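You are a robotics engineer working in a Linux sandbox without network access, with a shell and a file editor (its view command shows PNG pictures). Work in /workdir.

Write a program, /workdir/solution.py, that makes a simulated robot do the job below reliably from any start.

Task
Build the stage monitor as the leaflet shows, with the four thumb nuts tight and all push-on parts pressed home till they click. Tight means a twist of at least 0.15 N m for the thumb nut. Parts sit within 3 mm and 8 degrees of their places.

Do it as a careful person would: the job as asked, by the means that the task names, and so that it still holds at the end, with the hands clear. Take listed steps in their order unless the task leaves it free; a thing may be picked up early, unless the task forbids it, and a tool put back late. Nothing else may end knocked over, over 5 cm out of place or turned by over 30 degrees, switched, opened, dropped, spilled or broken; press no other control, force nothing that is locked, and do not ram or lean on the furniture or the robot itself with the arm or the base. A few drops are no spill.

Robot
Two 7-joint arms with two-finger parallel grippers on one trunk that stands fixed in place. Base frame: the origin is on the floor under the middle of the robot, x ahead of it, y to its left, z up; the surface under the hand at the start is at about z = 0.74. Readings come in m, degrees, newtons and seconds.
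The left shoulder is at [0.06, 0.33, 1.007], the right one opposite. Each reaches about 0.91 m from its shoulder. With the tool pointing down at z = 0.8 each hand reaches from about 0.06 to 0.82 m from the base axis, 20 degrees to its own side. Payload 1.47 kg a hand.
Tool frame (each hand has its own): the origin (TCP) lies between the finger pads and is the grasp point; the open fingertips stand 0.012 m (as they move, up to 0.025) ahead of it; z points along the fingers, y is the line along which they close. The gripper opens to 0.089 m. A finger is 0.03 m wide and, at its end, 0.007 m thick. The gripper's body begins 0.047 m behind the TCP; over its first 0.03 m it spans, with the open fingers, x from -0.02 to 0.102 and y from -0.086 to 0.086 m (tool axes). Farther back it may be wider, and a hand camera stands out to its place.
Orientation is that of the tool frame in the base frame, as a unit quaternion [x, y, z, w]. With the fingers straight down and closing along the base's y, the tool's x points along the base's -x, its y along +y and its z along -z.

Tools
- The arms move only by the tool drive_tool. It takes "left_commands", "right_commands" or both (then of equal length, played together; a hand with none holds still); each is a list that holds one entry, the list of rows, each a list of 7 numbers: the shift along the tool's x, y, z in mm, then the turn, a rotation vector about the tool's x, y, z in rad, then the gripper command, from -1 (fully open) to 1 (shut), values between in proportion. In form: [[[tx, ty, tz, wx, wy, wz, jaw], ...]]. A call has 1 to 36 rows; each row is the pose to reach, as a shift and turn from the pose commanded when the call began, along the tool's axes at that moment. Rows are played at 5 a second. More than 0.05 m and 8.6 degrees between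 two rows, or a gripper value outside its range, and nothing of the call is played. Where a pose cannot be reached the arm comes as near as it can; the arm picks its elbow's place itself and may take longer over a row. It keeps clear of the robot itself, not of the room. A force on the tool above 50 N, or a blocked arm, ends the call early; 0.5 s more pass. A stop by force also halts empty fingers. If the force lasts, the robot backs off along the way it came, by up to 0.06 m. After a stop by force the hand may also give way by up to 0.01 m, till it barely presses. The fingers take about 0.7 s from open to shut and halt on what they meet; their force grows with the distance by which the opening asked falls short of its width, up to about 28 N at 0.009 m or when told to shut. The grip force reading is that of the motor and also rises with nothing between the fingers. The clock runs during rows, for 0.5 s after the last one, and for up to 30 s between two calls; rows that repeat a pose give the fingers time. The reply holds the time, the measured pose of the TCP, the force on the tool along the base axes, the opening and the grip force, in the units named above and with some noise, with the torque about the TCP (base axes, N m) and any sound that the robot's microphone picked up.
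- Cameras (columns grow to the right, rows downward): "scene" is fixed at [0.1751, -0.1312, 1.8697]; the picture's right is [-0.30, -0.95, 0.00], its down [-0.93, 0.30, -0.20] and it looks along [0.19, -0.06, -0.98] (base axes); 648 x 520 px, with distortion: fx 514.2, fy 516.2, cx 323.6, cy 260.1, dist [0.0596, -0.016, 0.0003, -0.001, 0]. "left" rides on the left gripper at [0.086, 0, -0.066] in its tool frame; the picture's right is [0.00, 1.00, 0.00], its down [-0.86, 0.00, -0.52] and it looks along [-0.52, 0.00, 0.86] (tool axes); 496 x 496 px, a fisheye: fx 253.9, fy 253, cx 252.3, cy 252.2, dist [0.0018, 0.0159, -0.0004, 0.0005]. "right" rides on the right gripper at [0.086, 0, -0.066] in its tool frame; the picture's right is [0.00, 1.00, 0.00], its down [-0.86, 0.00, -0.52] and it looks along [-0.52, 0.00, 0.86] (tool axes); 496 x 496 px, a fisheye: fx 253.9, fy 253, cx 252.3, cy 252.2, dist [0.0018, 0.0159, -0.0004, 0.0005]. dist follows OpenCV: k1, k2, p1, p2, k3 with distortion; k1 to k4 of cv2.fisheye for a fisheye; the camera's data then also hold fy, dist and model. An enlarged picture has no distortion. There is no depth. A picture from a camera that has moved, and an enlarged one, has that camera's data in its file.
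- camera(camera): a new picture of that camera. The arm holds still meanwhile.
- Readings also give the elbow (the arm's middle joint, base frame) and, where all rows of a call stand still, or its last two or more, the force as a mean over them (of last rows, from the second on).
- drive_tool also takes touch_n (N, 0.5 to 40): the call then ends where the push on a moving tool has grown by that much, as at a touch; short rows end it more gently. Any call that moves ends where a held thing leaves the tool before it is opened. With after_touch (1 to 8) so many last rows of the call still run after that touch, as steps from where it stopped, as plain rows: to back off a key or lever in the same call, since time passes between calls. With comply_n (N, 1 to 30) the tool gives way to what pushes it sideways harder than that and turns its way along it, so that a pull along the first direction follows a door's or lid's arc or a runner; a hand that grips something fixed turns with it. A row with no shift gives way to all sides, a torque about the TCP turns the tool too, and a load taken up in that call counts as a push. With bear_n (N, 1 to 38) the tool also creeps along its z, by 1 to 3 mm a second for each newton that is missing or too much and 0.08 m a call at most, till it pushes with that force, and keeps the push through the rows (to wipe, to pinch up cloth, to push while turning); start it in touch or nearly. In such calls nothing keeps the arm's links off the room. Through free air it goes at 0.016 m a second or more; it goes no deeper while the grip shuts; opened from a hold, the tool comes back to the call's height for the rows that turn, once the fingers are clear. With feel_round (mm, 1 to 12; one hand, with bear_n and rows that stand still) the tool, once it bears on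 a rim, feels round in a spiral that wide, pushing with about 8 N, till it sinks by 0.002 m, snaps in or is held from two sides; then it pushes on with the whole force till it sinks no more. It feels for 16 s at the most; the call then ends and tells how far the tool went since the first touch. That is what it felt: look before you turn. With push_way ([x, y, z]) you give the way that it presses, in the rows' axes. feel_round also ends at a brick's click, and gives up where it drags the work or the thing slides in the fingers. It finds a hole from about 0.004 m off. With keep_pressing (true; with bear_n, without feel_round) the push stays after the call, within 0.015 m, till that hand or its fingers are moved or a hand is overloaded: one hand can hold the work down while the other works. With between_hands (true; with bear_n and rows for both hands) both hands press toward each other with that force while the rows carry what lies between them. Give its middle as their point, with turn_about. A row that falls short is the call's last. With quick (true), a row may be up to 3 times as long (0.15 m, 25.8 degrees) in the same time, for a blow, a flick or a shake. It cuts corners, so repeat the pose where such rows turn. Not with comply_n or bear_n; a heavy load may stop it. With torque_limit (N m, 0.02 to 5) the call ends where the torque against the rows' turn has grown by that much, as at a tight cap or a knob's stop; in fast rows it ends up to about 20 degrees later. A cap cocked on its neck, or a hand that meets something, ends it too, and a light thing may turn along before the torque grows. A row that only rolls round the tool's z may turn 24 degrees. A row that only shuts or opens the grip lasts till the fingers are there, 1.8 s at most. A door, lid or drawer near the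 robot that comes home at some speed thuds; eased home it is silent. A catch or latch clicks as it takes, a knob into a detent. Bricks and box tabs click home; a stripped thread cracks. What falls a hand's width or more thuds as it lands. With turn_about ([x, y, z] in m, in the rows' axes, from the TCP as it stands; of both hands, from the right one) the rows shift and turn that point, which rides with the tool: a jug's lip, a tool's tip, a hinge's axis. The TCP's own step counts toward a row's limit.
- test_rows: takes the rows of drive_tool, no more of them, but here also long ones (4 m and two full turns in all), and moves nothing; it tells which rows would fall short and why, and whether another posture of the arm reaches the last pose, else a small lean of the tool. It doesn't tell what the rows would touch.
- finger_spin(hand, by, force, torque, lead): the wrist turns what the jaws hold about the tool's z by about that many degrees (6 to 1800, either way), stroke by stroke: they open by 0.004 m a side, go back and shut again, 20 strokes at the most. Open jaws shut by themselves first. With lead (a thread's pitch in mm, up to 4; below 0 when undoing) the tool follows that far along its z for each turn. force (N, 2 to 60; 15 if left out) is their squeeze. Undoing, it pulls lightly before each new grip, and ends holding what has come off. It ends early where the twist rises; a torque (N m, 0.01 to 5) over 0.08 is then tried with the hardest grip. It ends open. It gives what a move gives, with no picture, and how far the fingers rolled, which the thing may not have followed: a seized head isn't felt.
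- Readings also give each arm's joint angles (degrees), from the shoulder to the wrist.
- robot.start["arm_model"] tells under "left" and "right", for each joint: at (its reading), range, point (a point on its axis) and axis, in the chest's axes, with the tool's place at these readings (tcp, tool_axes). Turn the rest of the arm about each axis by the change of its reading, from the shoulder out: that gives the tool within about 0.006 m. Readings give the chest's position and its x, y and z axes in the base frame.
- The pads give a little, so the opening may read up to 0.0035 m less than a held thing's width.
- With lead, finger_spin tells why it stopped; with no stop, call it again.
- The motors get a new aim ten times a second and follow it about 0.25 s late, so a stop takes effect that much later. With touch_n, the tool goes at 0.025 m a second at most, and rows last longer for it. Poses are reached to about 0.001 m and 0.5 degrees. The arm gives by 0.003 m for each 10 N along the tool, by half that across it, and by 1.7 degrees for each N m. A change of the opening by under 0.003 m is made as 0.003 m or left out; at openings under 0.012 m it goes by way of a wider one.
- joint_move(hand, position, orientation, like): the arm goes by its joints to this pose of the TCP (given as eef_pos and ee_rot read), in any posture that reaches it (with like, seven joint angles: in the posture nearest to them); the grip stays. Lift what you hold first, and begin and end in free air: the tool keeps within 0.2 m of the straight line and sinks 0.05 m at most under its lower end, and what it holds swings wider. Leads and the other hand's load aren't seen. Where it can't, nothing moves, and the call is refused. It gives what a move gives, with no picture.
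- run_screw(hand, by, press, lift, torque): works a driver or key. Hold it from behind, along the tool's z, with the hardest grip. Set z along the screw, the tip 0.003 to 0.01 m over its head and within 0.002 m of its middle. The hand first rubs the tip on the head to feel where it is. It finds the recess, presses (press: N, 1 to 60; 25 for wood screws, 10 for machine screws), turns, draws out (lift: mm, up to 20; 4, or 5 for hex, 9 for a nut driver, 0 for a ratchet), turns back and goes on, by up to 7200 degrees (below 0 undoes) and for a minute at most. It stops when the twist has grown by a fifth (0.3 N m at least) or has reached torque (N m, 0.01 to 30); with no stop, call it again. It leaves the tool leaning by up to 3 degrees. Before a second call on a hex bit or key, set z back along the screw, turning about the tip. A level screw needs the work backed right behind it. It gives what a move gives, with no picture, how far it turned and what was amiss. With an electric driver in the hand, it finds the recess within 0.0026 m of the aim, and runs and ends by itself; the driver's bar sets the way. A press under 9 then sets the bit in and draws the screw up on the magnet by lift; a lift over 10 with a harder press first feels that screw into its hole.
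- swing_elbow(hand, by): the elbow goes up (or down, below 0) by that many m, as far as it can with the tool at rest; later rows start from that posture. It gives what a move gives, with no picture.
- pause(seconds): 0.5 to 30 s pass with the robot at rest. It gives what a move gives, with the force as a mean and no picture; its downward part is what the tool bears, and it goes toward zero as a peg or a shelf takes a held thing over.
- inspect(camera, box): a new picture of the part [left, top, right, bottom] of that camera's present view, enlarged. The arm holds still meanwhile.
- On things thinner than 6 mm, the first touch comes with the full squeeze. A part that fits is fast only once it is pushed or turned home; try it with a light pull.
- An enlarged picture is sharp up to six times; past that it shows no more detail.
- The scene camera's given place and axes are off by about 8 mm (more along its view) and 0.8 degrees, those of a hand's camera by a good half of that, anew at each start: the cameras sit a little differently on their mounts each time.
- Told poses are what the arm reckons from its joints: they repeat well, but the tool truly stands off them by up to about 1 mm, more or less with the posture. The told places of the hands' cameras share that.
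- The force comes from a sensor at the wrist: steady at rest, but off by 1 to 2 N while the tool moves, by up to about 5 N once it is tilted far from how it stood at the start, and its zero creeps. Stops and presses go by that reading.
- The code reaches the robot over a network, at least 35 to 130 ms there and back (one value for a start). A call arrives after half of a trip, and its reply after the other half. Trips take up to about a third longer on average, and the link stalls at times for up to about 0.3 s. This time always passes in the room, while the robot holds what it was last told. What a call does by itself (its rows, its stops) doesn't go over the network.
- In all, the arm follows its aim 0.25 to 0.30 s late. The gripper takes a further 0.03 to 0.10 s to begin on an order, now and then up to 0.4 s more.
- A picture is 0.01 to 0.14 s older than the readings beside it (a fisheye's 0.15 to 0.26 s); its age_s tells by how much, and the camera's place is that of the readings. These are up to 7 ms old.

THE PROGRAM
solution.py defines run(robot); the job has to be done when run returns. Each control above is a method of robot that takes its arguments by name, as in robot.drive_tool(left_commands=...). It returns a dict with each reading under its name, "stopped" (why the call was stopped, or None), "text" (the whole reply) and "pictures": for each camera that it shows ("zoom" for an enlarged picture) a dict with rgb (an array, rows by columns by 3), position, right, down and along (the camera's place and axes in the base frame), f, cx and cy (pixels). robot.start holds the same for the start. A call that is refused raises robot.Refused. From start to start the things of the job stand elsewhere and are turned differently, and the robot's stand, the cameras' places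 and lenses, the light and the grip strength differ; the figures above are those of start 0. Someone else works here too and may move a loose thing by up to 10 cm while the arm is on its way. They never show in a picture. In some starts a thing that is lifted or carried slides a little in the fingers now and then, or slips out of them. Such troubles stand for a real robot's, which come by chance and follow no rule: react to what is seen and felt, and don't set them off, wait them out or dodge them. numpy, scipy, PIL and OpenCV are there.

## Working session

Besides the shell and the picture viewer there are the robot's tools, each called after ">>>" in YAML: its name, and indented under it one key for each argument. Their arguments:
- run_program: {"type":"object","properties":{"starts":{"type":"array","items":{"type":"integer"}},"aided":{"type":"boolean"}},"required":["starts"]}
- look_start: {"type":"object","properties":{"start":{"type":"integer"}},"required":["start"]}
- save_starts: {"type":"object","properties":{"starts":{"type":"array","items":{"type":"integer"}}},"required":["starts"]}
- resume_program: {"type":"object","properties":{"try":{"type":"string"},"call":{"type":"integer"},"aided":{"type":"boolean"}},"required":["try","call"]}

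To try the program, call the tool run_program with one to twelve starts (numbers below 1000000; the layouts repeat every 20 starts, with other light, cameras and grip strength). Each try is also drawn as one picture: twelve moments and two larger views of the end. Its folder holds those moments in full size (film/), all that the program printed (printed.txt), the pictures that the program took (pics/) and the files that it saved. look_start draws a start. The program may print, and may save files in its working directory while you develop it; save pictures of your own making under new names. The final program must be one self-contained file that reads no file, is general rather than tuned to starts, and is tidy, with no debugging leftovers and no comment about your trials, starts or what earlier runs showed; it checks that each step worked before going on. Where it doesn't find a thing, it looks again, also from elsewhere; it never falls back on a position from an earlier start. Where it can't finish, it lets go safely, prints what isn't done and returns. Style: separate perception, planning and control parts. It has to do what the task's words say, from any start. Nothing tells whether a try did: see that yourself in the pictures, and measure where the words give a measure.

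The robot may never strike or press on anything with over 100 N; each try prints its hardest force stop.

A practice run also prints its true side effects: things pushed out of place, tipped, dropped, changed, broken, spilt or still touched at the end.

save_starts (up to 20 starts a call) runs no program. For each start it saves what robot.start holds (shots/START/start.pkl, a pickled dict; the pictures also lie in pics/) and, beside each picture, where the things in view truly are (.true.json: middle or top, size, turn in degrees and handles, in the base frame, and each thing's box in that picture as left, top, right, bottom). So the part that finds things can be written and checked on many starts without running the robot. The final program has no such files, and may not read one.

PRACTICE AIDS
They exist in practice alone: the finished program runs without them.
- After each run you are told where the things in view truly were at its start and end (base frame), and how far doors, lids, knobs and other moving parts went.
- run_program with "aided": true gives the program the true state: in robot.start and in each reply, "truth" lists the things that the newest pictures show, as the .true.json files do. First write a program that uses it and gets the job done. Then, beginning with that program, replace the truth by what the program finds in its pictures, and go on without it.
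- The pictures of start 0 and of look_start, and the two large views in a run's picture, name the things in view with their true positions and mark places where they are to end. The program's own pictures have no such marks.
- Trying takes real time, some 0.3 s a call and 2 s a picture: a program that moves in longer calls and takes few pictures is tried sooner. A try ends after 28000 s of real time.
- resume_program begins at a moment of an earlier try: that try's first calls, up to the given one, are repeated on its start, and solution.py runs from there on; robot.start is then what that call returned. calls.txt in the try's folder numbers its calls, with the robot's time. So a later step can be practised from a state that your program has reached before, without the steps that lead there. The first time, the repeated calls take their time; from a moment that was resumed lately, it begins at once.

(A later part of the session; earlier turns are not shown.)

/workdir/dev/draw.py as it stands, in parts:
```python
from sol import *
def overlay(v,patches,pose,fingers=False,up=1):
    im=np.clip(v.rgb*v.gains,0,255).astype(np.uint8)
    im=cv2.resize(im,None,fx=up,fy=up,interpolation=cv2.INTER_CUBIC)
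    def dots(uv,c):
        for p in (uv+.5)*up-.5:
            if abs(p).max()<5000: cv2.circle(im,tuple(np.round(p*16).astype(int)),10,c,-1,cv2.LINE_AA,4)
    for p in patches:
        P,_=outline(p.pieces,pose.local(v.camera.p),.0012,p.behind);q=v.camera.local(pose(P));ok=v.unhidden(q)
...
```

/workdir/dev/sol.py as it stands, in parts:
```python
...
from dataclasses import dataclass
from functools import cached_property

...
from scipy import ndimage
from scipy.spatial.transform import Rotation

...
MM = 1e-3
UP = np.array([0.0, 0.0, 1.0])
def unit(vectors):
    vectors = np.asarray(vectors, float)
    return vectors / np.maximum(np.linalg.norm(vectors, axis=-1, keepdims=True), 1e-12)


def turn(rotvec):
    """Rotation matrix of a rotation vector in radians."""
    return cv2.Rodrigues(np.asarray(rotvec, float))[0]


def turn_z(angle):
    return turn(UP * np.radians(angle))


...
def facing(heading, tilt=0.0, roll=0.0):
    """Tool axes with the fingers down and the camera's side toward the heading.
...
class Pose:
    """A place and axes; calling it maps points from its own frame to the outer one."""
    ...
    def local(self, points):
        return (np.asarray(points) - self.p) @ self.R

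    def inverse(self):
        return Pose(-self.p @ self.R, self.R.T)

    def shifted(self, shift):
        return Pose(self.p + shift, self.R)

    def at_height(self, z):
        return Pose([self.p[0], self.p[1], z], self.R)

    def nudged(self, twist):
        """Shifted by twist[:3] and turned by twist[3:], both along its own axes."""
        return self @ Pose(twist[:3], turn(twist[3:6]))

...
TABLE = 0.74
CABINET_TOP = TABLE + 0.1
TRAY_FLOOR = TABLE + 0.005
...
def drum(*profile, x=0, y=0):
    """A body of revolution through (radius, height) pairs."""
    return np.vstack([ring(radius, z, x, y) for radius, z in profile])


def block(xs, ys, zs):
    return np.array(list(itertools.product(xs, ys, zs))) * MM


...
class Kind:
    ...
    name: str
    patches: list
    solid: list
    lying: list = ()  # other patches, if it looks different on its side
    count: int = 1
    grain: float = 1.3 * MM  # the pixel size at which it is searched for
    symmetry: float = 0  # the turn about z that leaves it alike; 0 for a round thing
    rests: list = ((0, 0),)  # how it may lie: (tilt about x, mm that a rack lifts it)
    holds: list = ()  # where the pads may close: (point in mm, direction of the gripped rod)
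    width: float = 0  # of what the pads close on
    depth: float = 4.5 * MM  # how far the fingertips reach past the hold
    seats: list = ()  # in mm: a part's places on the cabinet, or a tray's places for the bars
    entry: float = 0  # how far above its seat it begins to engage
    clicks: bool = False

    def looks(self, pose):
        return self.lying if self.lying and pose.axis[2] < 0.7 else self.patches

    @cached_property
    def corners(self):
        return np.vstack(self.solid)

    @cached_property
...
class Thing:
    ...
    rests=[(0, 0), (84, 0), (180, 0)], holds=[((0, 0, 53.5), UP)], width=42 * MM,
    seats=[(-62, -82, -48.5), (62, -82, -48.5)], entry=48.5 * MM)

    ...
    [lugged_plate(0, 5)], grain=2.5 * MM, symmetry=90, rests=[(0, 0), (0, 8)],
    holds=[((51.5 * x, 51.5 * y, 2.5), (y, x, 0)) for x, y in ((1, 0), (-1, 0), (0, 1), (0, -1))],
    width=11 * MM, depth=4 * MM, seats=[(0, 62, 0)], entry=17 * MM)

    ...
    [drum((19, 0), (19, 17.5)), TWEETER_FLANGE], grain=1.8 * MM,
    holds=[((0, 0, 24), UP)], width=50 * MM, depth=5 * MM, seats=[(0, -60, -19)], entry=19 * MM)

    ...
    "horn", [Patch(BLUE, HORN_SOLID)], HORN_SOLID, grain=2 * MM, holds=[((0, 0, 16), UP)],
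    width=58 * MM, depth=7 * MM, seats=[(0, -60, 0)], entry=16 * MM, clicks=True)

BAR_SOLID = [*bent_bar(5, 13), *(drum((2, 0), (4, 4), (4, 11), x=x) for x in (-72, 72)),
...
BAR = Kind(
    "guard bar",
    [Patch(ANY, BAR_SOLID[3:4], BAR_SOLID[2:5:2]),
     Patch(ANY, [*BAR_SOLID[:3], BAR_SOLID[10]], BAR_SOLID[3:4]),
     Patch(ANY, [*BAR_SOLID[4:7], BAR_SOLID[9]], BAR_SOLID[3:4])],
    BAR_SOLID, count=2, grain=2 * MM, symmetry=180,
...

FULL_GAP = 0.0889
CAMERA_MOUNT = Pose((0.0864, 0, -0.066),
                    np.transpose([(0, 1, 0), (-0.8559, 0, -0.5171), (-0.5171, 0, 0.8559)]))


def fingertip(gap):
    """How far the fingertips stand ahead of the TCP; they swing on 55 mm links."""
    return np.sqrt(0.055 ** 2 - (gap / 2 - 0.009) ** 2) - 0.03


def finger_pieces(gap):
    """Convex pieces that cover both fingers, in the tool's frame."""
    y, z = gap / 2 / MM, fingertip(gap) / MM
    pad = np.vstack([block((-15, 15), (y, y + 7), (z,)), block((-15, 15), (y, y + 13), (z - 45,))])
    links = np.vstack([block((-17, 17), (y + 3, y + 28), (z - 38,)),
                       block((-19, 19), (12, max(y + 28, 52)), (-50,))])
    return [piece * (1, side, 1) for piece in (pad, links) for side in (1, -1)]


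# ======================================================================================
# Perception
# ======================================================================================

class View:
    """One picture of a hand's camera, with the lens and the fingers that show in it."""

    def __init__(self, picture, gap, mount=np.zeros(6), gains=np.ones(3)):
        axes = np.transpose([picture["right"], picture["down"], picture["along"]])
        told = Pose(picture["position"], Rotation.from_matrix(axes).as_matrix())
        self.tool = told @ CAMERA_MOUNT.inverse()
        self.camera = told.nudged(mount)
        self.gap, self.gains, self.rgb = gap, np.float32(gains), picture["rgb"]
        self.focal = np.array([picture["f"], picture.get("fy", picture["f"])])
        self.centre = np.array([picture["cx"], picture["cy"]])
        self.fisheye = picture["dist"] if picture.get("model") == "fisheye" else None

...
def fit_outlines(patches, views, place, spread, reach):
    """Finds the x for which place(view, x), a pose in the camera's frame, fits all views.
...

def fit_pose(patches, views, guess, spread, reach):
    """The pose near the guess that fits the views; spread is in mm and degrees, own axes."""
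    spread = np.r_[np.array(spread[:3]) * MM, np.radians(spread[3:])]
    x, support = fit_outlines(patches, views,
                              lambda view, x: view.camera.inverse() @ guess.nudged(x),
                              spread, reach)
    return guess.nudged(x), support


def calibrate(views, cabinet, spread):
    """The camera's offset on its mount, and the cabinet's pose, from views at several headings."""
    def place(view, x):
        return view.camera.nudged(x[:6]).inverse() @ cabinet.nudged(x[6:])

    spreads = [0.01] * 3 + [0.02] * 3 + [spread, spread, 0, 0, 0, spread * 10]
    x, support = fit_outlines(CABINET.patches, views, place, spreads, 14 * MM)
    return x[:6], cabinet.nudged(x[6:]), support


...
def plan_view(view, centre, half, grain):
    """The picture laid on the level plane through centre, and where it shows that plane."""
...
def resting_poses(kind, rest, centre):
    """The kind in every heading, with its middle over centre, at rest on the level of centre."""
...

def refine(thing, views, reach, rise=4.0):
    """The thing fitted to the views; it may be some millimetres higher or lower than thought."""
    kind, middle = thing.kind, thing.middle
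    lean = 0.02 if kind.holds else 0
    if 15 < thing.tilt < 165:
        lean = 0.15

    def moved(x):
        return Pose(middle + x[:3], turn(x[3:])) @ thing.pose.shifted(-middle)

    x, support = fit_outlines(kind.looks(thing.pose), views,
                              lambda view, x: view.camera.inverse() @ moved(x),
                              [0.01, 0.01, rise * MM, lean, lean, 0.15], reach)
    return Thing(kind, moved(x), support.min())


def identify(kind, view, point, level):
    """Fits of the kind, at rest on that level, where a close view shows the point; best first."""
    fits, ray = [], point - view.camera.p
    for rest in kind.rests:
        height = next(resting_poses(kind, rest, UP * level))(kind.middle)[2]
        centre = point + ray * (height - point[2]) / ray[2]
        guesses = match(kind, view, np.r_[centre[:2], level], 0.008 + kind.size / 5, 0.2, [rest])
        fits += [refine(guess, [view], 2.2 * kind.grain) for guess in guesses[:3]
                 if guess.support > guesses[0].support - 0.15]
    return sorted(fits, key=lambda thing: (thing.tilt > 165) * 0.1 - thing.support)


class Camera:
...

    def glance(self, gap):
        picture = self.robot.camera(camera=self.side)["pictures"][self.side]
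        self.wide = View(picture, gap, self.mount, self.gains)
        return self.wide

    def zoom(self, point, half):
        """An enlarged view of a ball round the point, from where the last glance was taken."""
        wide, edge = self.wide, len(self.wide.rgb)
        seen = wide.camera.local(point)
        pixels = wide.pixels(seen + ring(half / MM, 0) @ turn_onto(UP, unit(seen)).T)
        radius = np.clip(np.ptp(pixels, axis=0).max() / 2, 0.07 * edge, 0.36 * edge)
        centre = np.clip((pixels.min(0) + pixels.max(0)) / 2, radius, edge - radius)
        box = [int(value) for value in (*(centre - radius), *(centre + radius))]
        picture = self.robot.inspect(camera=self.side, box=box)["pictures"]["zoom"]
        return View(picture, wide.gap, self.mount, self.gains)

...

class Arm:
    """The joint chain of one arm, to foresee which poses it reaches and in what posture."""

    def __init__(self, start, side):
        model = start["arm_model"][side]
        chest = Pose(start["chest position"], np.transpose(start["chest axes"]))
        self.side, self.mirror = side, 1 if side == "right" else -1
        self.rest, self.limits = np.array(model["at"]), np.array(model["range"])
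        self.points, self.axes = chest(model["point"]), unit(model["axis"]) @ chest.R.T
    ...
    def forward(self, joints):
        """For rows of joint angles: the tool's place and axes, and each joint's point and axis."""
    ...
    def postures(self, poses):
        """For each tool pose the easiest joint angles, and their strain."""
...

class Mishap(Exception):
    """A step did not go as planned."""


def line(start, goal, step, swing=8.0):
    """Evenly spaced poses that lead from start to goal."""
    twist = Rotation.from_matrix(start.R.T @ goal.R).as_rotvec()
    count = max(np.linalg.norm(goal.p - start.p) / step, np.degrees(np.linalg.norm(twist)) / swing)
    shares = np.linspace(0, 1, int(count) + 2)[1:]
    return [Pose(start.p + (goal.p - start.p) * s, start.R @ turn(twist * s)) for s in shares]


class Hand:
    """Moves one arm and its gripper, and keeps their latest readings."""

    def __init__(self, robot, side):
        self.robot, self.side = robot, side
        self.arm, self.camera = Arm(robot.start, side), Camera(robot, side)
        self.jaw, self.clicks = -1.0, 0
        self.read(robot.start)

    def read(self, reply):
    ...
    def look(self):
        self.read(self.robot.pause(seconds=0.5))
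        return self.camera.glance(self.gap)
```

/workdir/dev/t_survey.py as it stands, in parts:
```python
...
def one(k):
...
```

View /tmp/m.png

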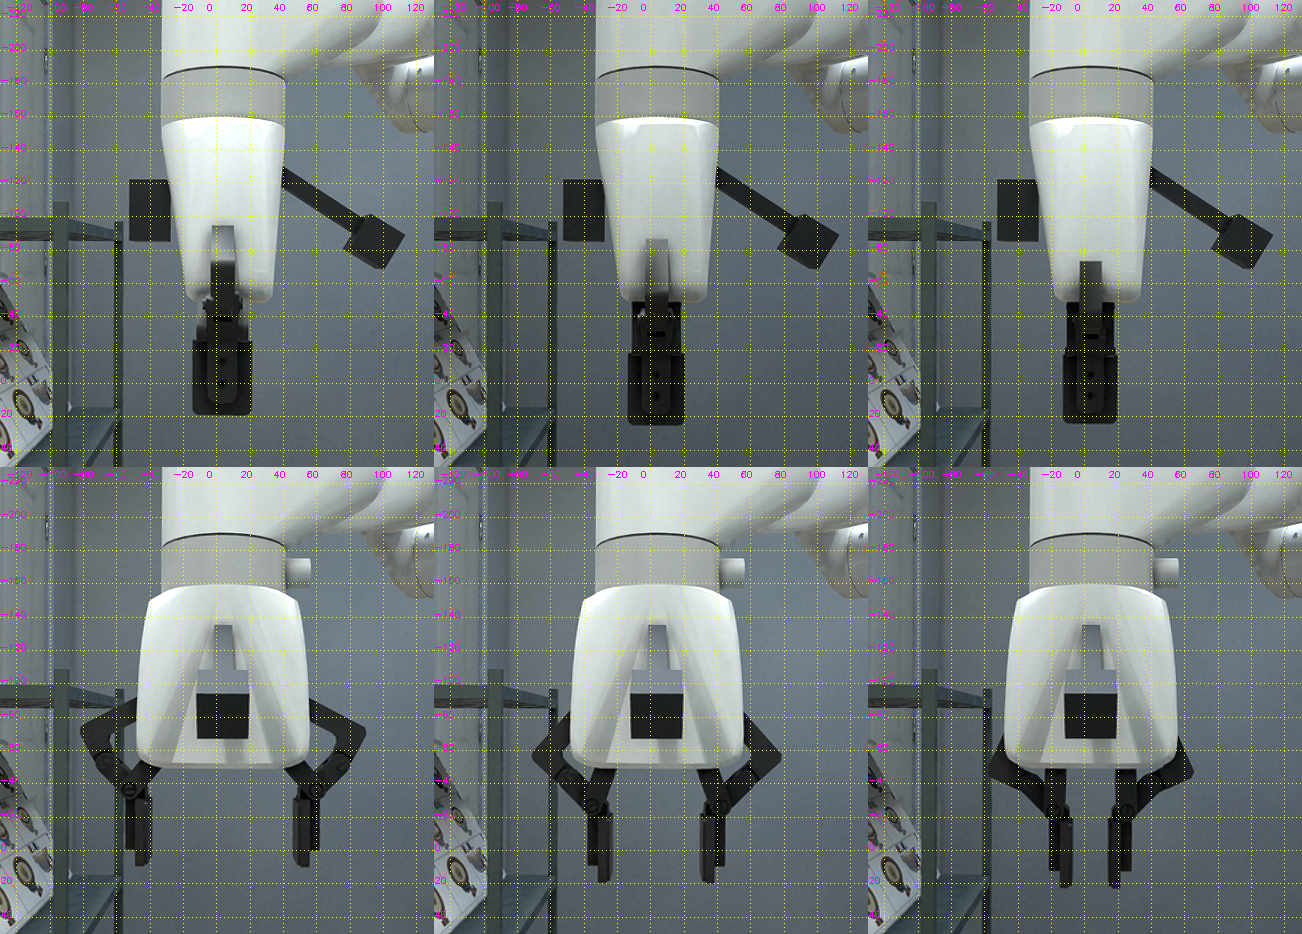

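```bash
cd /workdir && python3 - <<'E'
import re
p='src/b_things.py';s=open(p).read()
s=s.replace('''    holds: list = ()  # where the pads may close: (point in mm, direction of the gripped rod)
    width: float = 0  # of what the pads close on
''','''    hold: tuple = ()  # the point, in mm, on which the pads close
    headings: tuple = (0,)  # of the tool as it holds, beyond those that symmetry gives
    width: float = 0  # of what the pads close on
''')
s=s.replace('''    clicks: bool = False
''','''    press_gap: float = None  # the opening at which the fingertips bear on its top
    clicks: bool = False
''')
s=s.replace('''    holds=[((51.5 * x, 51.5 * y, 2.5), (y, x, 0)) for x, y in ((1, 0), (-1, 0), (0, 1), (0, -1))],
    width=11 * MM, depth=4 * MM,''','''    hold=(0, 51.5, 2.5), headings=(0, 180), width=11 * MM, depth=3.5 * MM,\n   ''')
s=re.sub(r"holds=\[\((\([^)]*\)), (UP|\(1, 0, 0\))\)\]",r"hold=\1",s)
s=s.replace("hold=(0, 0, 58), width=22 * MM, depth=6 * MM,","hold=(0, 0, 58), headings=range(0, 90, 15), width=22 * MM, depth=6 * MM,\n   ")
s=s.replace("entry=48.5 * MM)","entry=48.5 * MM, press_gap=28 * MM)").replace("entry=19 * MM)","entry=19 * MM,\n    press_gap=28 * MM)")
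s=s.replace("entry=16 * MM, clicks=True","entry=16 * MM,\n    press_gap=47 * MM, clicks=True")
for e in("11","18","10.5","8.5"): s=s.replace("entry=%s * MM, clicks=True"%e,"entry=%s * MM, press_gap=0, clicks=True"%e)
a=s.index('FULL_GAP =')
s=s[:a]+'''FULL_GAP = 0.0889
LENS = np.array([0.086, 0, -0.066])  # in the tool's frame, as are the pieces below
HAND_BODY = [
    np.vstack([block((-22, 27), (-54, 54), (-45,)), block((-40, 40), (-50, 50), (-150,))]),
    drum((42, -150), (42, -185)), drum((42, -185), (60, -215), (60, -290)),
    block((-61, -30), (-22, 22), (-79, -122)),
    np.vstack([block((68, 108), (-19, 19), (-80,)), block((92,), (-19, 19), (-62, -102)),
               block((35,), (-8, 8), (-112, -130))])]


def fingertip(gap):
    """How far the fingertips stand ahead of the TCP; they swing on 55 mm links."""
    return np.sqrt(0.055 ** 2 - (gap / 2 - 0.009) ** 2) - 0.03


def finger_pieces(gap):
    """Convex pieces that cover both fingers."""
    y, z = gap / 2 / MM, fingertip(gap) / MM
    pad = block((-15, 15), (y, y + 7), (z, z - 42))
    backing = block((-9, 9), (y, y + 14), (z - 8, z - 42))
    inner_link = np.vstack([block((-16, 16), (y + 2, y + 16), (z - 40,)),
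                            block((-16, 16), (10, 28), (-60,))])
    outer_link = np.vstack([block((-8, 8), (y + 6, y + 18), (z - 42,)),
                            block((-8, 8), (40, 54 + 0.75 * y), (z - 66, z - 82))])
    return [piece * (1, side, 1) for piece in (pad, backing, inner_link, outer_link)
            for side in (1, -1)]


'''
open(p,'w').write(s)

p='src/c1_view.py';s=open(p).read()
s=s.replace("def __init__(self, picture, gap, mount=np.zeros(6), gains=np.ones(3)):","def __init__(self, picture, tool, gap, mount, gains):")
s=s.replace("        self.tool = told @ CAMERA_MOUNT.inverse()\n        self.camera = told.nudged(mount)\n","        self.tool, self.camera = tool, told.nudged(mount)\n")
a=s.index('def fit_pose(');b=s.index('def calibrate(')
s=s[:a]+'''def adjust(thing, views, pivot, spread, reach):
    """The thing fitted to the views; spread is in mm and degrees, along and about the pivot's axes."""
    offset = pivot.inverse() @ thing.pose
    x, support = fit_outlines(thing.kind.looks(thing.pose), views,
                              lambda view, x: view.camera.inverse() @ pivot.nudged(x) @ offset,
                              np.r_[np.array(spread[:3]) * MM, np.radians(spread[3:])], reach)
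    return Thing(thing.kind, pivot.nudged(x) @ offset, support.min())


'''+s[b:]
open(p,'w').write(s)

p='src/c2_find.py';s=open(p).read()
a=s.index('def refine(');b=s.index('def identify(')
s=s[:a]+'''def refine(thing, views, reach, rise=4.0):
    """A thing at rest, fitted to the views; it may be higher or lower than thought by rise mm."""
    lean = 8 if 15 < thing.tilt < 165 else 1 if thing.kind.hold else 0
    return adjust(thing, views, Pose(thing.middle), (10, 10, rise, lean, lean, 8), reach)


'''+s[b:]
s+='''def find_board(view, cabinet):
    """The room taken by a large printed board that stands on the table, as convex pieces."""
    grain = 4 * MM
    rgb, shown = plan_view(view, cabinet.at_height(TABLE).p, 0.5, grain)
    level = rgb.min(-1)
    grey = shown & (level > 0.8 * rgb.max(-1))
    busy = cv2.morphologyEx(np.log(level + 20), cv2.MORPH_GRADIENT, np.ones((3, 3))) > 0.15
    paper = grey & (level > 0.85 * np.median(level[grey]))
    mask = cv2.morphologyEx(np.uint8(paper & busy), cv2.MORPH_CLOSE, np.ones((13, 13)))
    labels, count = ndimage.label(cv2.morphologyEx(mask, cv2.MORPH_OPEN, np.ones((11, 11))))
    large = [k for k in range(1, count + 1) if (labels == k).sum() * grain ** 2 > 0.008]
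    if not large:
        return []
    hull = cv2.convexHull(cv2.findNonZero(np.uint8(np.isin(labels, large))))
    corners = (cv2.approxPolyDP(hull, 4, True)[:, 0] - len(rgb) // 2) * grain + cabinet.p[:2]
    sides = [side for side in zip(corners, np.roll(corners, 1, 0))
             if np.linalg.norm(side[0] - side[1]) > 0.15]
    if not sides:
        return []
    a, b = min(sides, key=lambda side: np.linalg.norm(np.mean(side, 0) - cabinet.p[:2]))
    back = unit([b[1] - a[1], a[0] - b[0]])
    back *= np.sign(back @ (a - cabinet.p[:2]))
    return [np.array([[*point, TABLE + 0.4] for point in (a, b, b + 0.2 * back, a + 0.2 * back)])]


'''
open(p,'w').write(s)

p='src/c3_bench.py';s=open(p).read()
s=s.replace("def glance(self, gap):","def glance(self, tool, gap):").replace("View(picture, gap, self.mount","View(picture, tool, gap, self.mount").replace("View(picture, wide.gap,","View(picture, wide.tool, wide.gap,")
open(p,'w').write(s)
E
sed -i 's/return self.camera.glance(self.gap)/return self.camera.glance(self.pose, self.gap)/' src/e_hand.py
cat > src/d2_plan.py <<'E'
class Relief:
    """The height of everything on the table, on a grid of millimetres."""

    CORNER, SHAPE = np.array([0.0, -1.0]), (1500, 1000)
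    MARGIN_COSTS = {1: 3.0, 3: 1.0, 5: 0.3, 9: 0.0}  # of passing things so many mm away

    def __init__(self, pieces):
        heights = np.full(self.SHAPE, TABLE, np.float32)
        for piece in sorted(pieces, key=lambda piece: piece[:, 2].max()):
            hull = cv2.convexHull(np.int32((piece[:, :2] - self.CORNER) / MM * 16))
            cv2.fillConvexPoly(heights, hull, float(piece[:, 2].max()), shift=4)
        self.heights = heights
        self.widened = {
            margin: cv2.dilate(heights, cv2.getStructuringElement(cv2.MORPH_ELLIPSE, (2 * margin + 1,) * 2))
            for margin in self.MARGIN_COSTS}

    def cells(self, points):
        columns, rows = np.moveaxis(np.rint((points[..., :2] - self.CORNER) / MM).astype(int), -1, 0)
        return np.clip(rows, 0, self.SHAPE[0] - 1), np.clip(columns, 0, self.SHAPE[1] - 1)

    def lifts(self, poses, shape):
        """For each margin and pose, how far the shape must be lifted to be clear of everything."""
        points = np.array([pose(shape) for pose in poses])
        cells = self.cells(points)
        return np.array([(heights[cells] - points[..., 2]).max(1)
                         for heights in self.widened.values()])

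    def free_spot(self, tray):
        """The point of a tray's floor that is farthest from everything in it."""
        points = tray.pose(block(range(-110, 61, 5), range(-90, 91, 5), (5,)))
        room = cv2.distanceTransform(np.uint8(self.heights < TRAY_FLOOR + 2 * MM), cv2.DIST_L2, 5)
        return points[room[self.cells(points)].argmax()]


def skin(pieces, spacing):
    """Points all over the surfaces of convex pieces, about that far apart."""
    points = []
    for piece in pieces:
        for a, b, c in piece[ConvexHull(piece, qhull_options="QJ").simplices]:
            n = int(np.linalg.norm([b - a, c - b, a - c], axis=1).max() / spacing) + 1
            points += [a + (b - a) * i / n + (c - a) * j / n
                       for i in range(n + 1) for j in range(n + 1 - i)]
    points = np.array(points)
    return points[np.unique(np.rint(points / spacing * 1.5), axis=0, return_index=True)[1]]


@cache
def hand_shape(*gaps):
    """Points on the hand with its fingers at each of the openings."""
    fingers = [finger_pieces(gap) for gap in gaps]
    return np.vstack([skin(HAND_BODY, 0.018), *(skin(pieces[4:], 0.012) for pieces in fingers),
                      *(skin(pieces[:4], 0.007) for pieces in fingers),
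                      *(piece for pieces in fingers for piece in pieces)])


@dataclass
class Grip:
    """A way to hold a thing: the tool's pose in its frame, and the opening round it."""
    tool: Pose
    gap: float
    cost: float


@dataclass
class Stance:
    """A place for the tool, which has to stay higher by lift to be clear."""
    tool: Pose
    joints: np.ndarray
    lift: float
    cost: float


@dataclass
class Move:
    side: str
    thing: Thing
    grip: Grip
    pick: Stance
    put: Stance
    cost: float


def gripping(kind, axes, hold, offset=0.0, depth=None):
    """The tool's pose with the hold on its pads, offset along x and depth behind the tips."""
    on_pad = (offset, 0, fingertip(kind.width) - (kind.depth if depth is None else depth))
    return Pose(np.array(hold) * MM - axes @ on_pad, axes)


def grips(thing):
    """The ways to hold a thing as it lies, the surest first."""
    kind, found = thing.kind, []
    lying = 45 < thing.tilt < 135
    base = 90 if lying else 0 if thing.tilt < 45 else 180
    for heading, lean, side, offset, deeper, spare in itertools.product(
            kind.headings, (0, 12, -12, 25, -25, 40, 55), (1, -1) if lying else (1,),
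            (0, 4, -4, 8, -8, 11, -11), (0, 4) if lying else (0, -2.5, -4.7), (10, 6)):
        if deeper >= 0 or kind.hold[:2] == (0, 0) and kind is not BAR:
            tool = gripping(kind, facing(heading, lean + side * base), kind.hold,
                            offset * MM, kind.depth + deeper * MM)
            cost = (abs(lean) / (80 if lying else 12) + (offset / 11) ** 2 * (0.6 if lying else 1.5)
                    + (0.1 if deeper > 0 else deeper ** 2 / 10) + (10 - spare) * 0.2)
            found.append(Grip(tool, kind.width + spare * MM, cost))
    return sorted(found, key=lambda grip: grip.cost)


def alike(kind, pose):
    """The poses that the kind's symmetry makes the same as this one."""
    if not kind.symmetry and abs(pose.axis[2]) < 0.9:
        level = unit(np.cross(UP, pose.axis))
        pose = Pose(pose.p, np.transpose([level, np.cross(pose.axis, level), pose.axis]))
    return [pose @ Pose(R=turn_z(angle)) for angle in range(0, 360, kind.symmetry or 15)]


def stances(arm, relief, tools, shape, leeway=0.0):
    """Those of the tool's poses in which the shape is clear, if lifted by leeway at most."""
    tools = [tool for tool in tools if abs(tool.R[2, 1]) < 0.12 and tool.axis[2] < 0.2]
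    if not tools:
        return []
    lifts = np.maximum(relief.lifts(tools, shape) + 0.8 * MM, 0)
    costs = np.array([*Relief.MARGIN_COSTS.values()])[:, None] + lifts / max(leeway, MM)
    costs[lifts > leeway] = np.inf
    clear = [(tool, lifts[costs[:, k].argmin(), k], costs[:, k].min())
             for k, tool in enumerate(tools) if np.isfinite(costs[:, k].min())]
    if not clear:
        return []
    joints, strain = arm.postures([tool.shifted(UP * rise) for rise in (0, 0.07) for tool, _, _ in clear])
    strain = strain.reshape(2, -1).max(0)
    strain[~(abs(joints[:len(clear), 6] - joints[len(clear):, 6]) < 60)] = np.inf
    return [Stance(tool, q, lift, cost + load)
            for (tool, lift, cost), q, load in zip(clear, joints, strain) if np.isfinite(load)]


def sight_line(thing, grip):
    """Points between the camera and a thing that is about to be gripped, in the tool's frame."""
    hold = grip.tool.local(np.array(thing.kind.hold) * MM)
    return np.linspace(hold, LENS - (0, 0, 0.025), 16)[3:]


class Planner:
    """Chooses hands, grips and ways that keep clear of what the bench is known to hold."""

    def __init__(self, arms, bench):
        self.arms, self.bench = arms, bench
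        self.chance, self.daring = np.random.default_rng(0), 0.0

    def whim(self):
        """A random cost that grows with daring, so that a failed way is not tried over and over."""
        return self.daring * self.chance.random()

    def sides(self, point):
        """The hands in the order of their nearness to a point, each with a cost for using it."""
        near, far = ("left", "right") if self.bench.cabinet.local(point)[1] > 0 else ("right", "left")
        return (near, 0.0), (far, 2.0)

    def move(self, thing, goal, leeway, relief=None, bound=np.inf):
        """The cheapest way to take the thing to the goal in one grip, or None."""
        kind, best = thing.kind, None
        relief = relief or Relief(self.bench.pieces(without=thing))
        for grip in grips(thing):
            if grip.cost > bound - 0.3:
                break
            shape = hand_shape(kind.width, grip.gap)
            for side, cost in self.sides(thing.middle):
                if grip.cost + cost > bound - 0.3:
                    break
                picks = stances(self.arms[side], relief,
                                [pose @ grip.tool for pose in alike(kind, thing.pose)],
                                np.vstack([shape, sight_line(thing, grip)]))
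                puts = picks and stances(self.arms[side], relief,
                                         [pose @ grip.tool for pose in alike(kind, goal)], shape, leeway)
                for stance in picks + puts:
                    stance.cost += self.whim()
                for pick, put in itertools.product(picks, puts):
                    total = (grip.cost + cost + pick.cost + put.cost
                             + abs(pick.joints - put.joints).max() / 400)
                    if total < bound:
                        best, bound = Move(side, thing, grip, pick, put, total), total
        return best

    def to_seat(self, thing, seat, relief=None, bound=np.inf):
        return self.move(thing, seat, 0.45 * thing.kind.entry, relief, bound)

    def detour(self, thing, seat):
        """A move to a free spot from which the thing is easier to take to its seat, or None."""
        kind, best, bound = thing.kind, None, np.inf
        relief = Relief(self.bench.pieces(without=thing))
        for tray in self.bench.trays.values():
            spot = relief.free_spot(tray)
            for rest in [rest for rest in kind.rests if rest[0] < 135 and not rest[1]]:
                poses = list(resting_poses(kind, rest, spot))
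                for pose in poses[::len(poses) // 8 or 1]:
                    first = self.move(thing, pose, 3 * MM, relief, min(bound, 12))
                    second = first and self.to_seat(Thing(kind, pose), seat, relief,
                                                    min(bound - first.cost, 6))
                    if second:
                        best, bound = first, first.cost + second.cost
            if best:
                return best
        return None

    def pressing(self, side, thing):
        """The best stance with the fingertips on top of a fitted thing, or None."""
        kind = thing.kind
        top = thing.pose(UP * kind.corners[:, 2].max()) + UP * fingertip(kind.press_gap)
        found = stances(self.arms[side], Relief(self.bench.pieces(without=thing)),
                        [Pose(top, facing(thing.pose.heading + h)) for h in range(0, 360, 15)],
                        hand_shape(kind.press_gap))
        return min(found, key=lambda stance: stance.cost + self.whim(), default=None)

    def route(self, side, start, joints, goal, goal_joints, shape):
        """Poses that carry the shape from start to goal, low but clear of everything between."""
        count = 3 * int(max(np.linalg.norm(goal.p - start.p) / 0.03,
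                            np.linalg.norm(goal_joints - joints) / 6) + 2) + 1
        turns = self.arms[side].forward(np.linspace(joints, goal_joints, count))[1]
        turns[[0, -1]] = start.R, goal.R
        poses = [Pose(p, R) for p, R in zip(np.linspace(start.p, goal.p, count), turns)]
        pieces = [piece for piece in self.bench.pieces() if piece[:, 2].max() < 1.0]
        lifts = np.maximum(Relief(pieces).lifts(poses, shape)[-1] + 0.012, 0)
        heights = np.array([pose.p[2] for pose in poses]) + lifts
        outline_points = np.r_[np.c_[np.arange(count), heights], [[0, 0], [count - 1, 0]]]
        arch = np.sort([k for k in ConvexHull(outline_points).vertices if k < count])
        heights = np.interp(np.arange(count), arch, heights[arch])
        corners = [start, *(pose.at_height(z) for pose, z in zip(poses[::3], heights[::3])), goal]
        return [pose for a, b in zip(corners, corners[1:]) for pose in line(a, b, 0.04)]

    def gate(self, side, pose, gap):
        """A reachable pose like this one, high enough to swing to, and its joint angles."""
        arm = self.arms[side]
        pose = pose.shifted(UP * max(SWING_HEIGHT - pose(hand_shape(gap))[:, 2].min(), 0))
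        inward = unit((arm.shoulder - pose.p) * (1, 1, 0))
        poses = [pose.shifted(inward * distance) for distance in np.arange(0, 0.2, 0.025)]
        joints, strain = arm.postures(poses)
        best = np.argmin(strain + np.arange(len(poses)))
        if not np.isfinite(strain[best]):
            raise Mishap(f"the {side} hand cannot get there")
        return poses[best], joints[best]

    def vantage(self, side, target, heading, height):
        """A pose that looks down on the target, leaning as far as reach needs, and its joints."""
        arm, R = self.arms[side], facing(heading)
        axis = np.cross(unit((target - arm.shoulder) * (1, 1, 0)), UP)
        offset = UP * (height - target[2]) - 0.02 * R[:, 0]
        leans = [turn(axis * np.radians(lean)) for lean in range(0, 41, 8)]
        poses = [Pose(target + lean @ offset, lean @ R) for lean in leans]
        joints, strain = arm.postures(poses)
        best = np.argmin(strain + np.arange(len(poses)))
        return (poses[best], joints[best]) if np.isfinite(strain[best]) else None


E
python3 - <<'E'
import re
p='/workdir/src/a_geometry.py';s=open(p).read()
s=s.replace("from functools import cached_property","from functools import cache, cached_property").replace("from scipy.spatial.transform","from scipy.spatial import ConvexHull\nfrom scipy.spatial.transform")
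h=open('/workdir/src/e_hand.py').read()
a=h.index('class Mishap');b=h.index('def line(');c=h.index('class Hand')
s=s.rstrip('\n')+'\n\n\n'+h[b:c]
open(p,'w').write(s)
open('/workdir/src/e_hand.py','w').write(h[:a]+h[c:])
p='/workdir/src/d1_kin.py';s=open(p).read()
s=s.replace("class Arm:","SWING_HEIGHT = CABINET_TOP + 0.08  # an empty hand stays above this when it moves by its joints\n\n\n"+h[a:b]+"class Arm:")
open(p,'w').write(s)
p='/workdir/src/c2_find.py';s=open(p).read()
open(p,'w').write(s)
p='/workdir/dev/draw.py';s=open(p).read()
s=s.replace("from sol import *\n","""from sol import *
import sol
_V=sol.View
CAMERA_MOUNT = Pose((0.0864, 0, -0.066), np.transpose([(0, 1, 0), (-0.8559, 0, -0.5171), (-0.5171, 0, 0.8559)]))
def View(pic,gap,mount=np.zeros(6),gains=np.ones(3)):
    told=Pose(pic['position'],Rotation.from_matrix(np.transpose([pic['right'],pic['down'],pic['along']])).as_matrix())
    return _V(pic,told@CAMERA_MOUNT.inverse(),gap,mount,gains)
""")
open(p,'w').write(s)
E
dev/build.sh; cd dev; (OMP_NUM_THREADS=1 python3 t_survey.py > /tmp/survey.txt 2>&1; cat /tmp/survey.txt)
```

```text
1 14s 30 trays ['-0 0.43', '-0 0.81'] missing ['port tube'] ['bumper s0.59 d1 z-2 t0/0']
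0 42s 42 trays ['1 0.44', '-0 0.77'] missing [] []
3 12s 20 trays ['-3 0.41', '1 0.79'] missing [] []
2 41s 27 trays ['-0 0.53', '-0 0.85'] missing [] ['guard bar s0.54 d2 z-1 t107/110']
5 12s 20 trays ['-2 0.46', '-1 0.75'] missing [] ['bumper s1.00 d4 z3 t0/0']
4 15s 32 trays ['-1 0.39', '-0 0.84'] missing ['thumb nut'] []
7 14s 25 trays ['-5 0.44', '-0 0.85'] missing [] []
8 15s 25 trays ['2 0.40', '-0 0.73'] missing ['thumb nut'] []
6 31s 27 trays ['-3 0.51', '0 0.90'] missing [] ['guard bar s0.62 d1 z1 t111/94']
9 14s 20 trays ['-3 0.41', '0 0.87'] missing [] []
10 14s 26 trays ['-0 0.46', '1 0.85'] missing [] ['fuse s0.55 dnan z0 t88/88']
12 13s 25 trays ['-4 0.45', '0 0.84'] missing [] []
11 13s 33 trays ['-5 0.51', '-0 0.87'] missing ['thumb nut'] ['bumper s0.51 d2 z-1 t0/0']
13 13s 20 trays ['-4 0.46', '0 0.88'] missing [] []
14 14s 20 trays ['1 0.38', '0 0.89'] missing [] []
15 13s 21 trays ['-4 0.46', '0 0.87'] missing [] []
16 14s 23 trays ['-0 0.47', '0 0.88'] missing [] []
17 14s 30 trays ['-0 0.38', '-0 0.92'] missing ['port tube'] []
18 14s 25 trays ['-0 0.45', '0 0.85'] missing [] []
19 14s 26 trays ['1 0.41', '0 0.88'] missing [] ['thumb nut s0.55 d1 z-0 t0/0']
```

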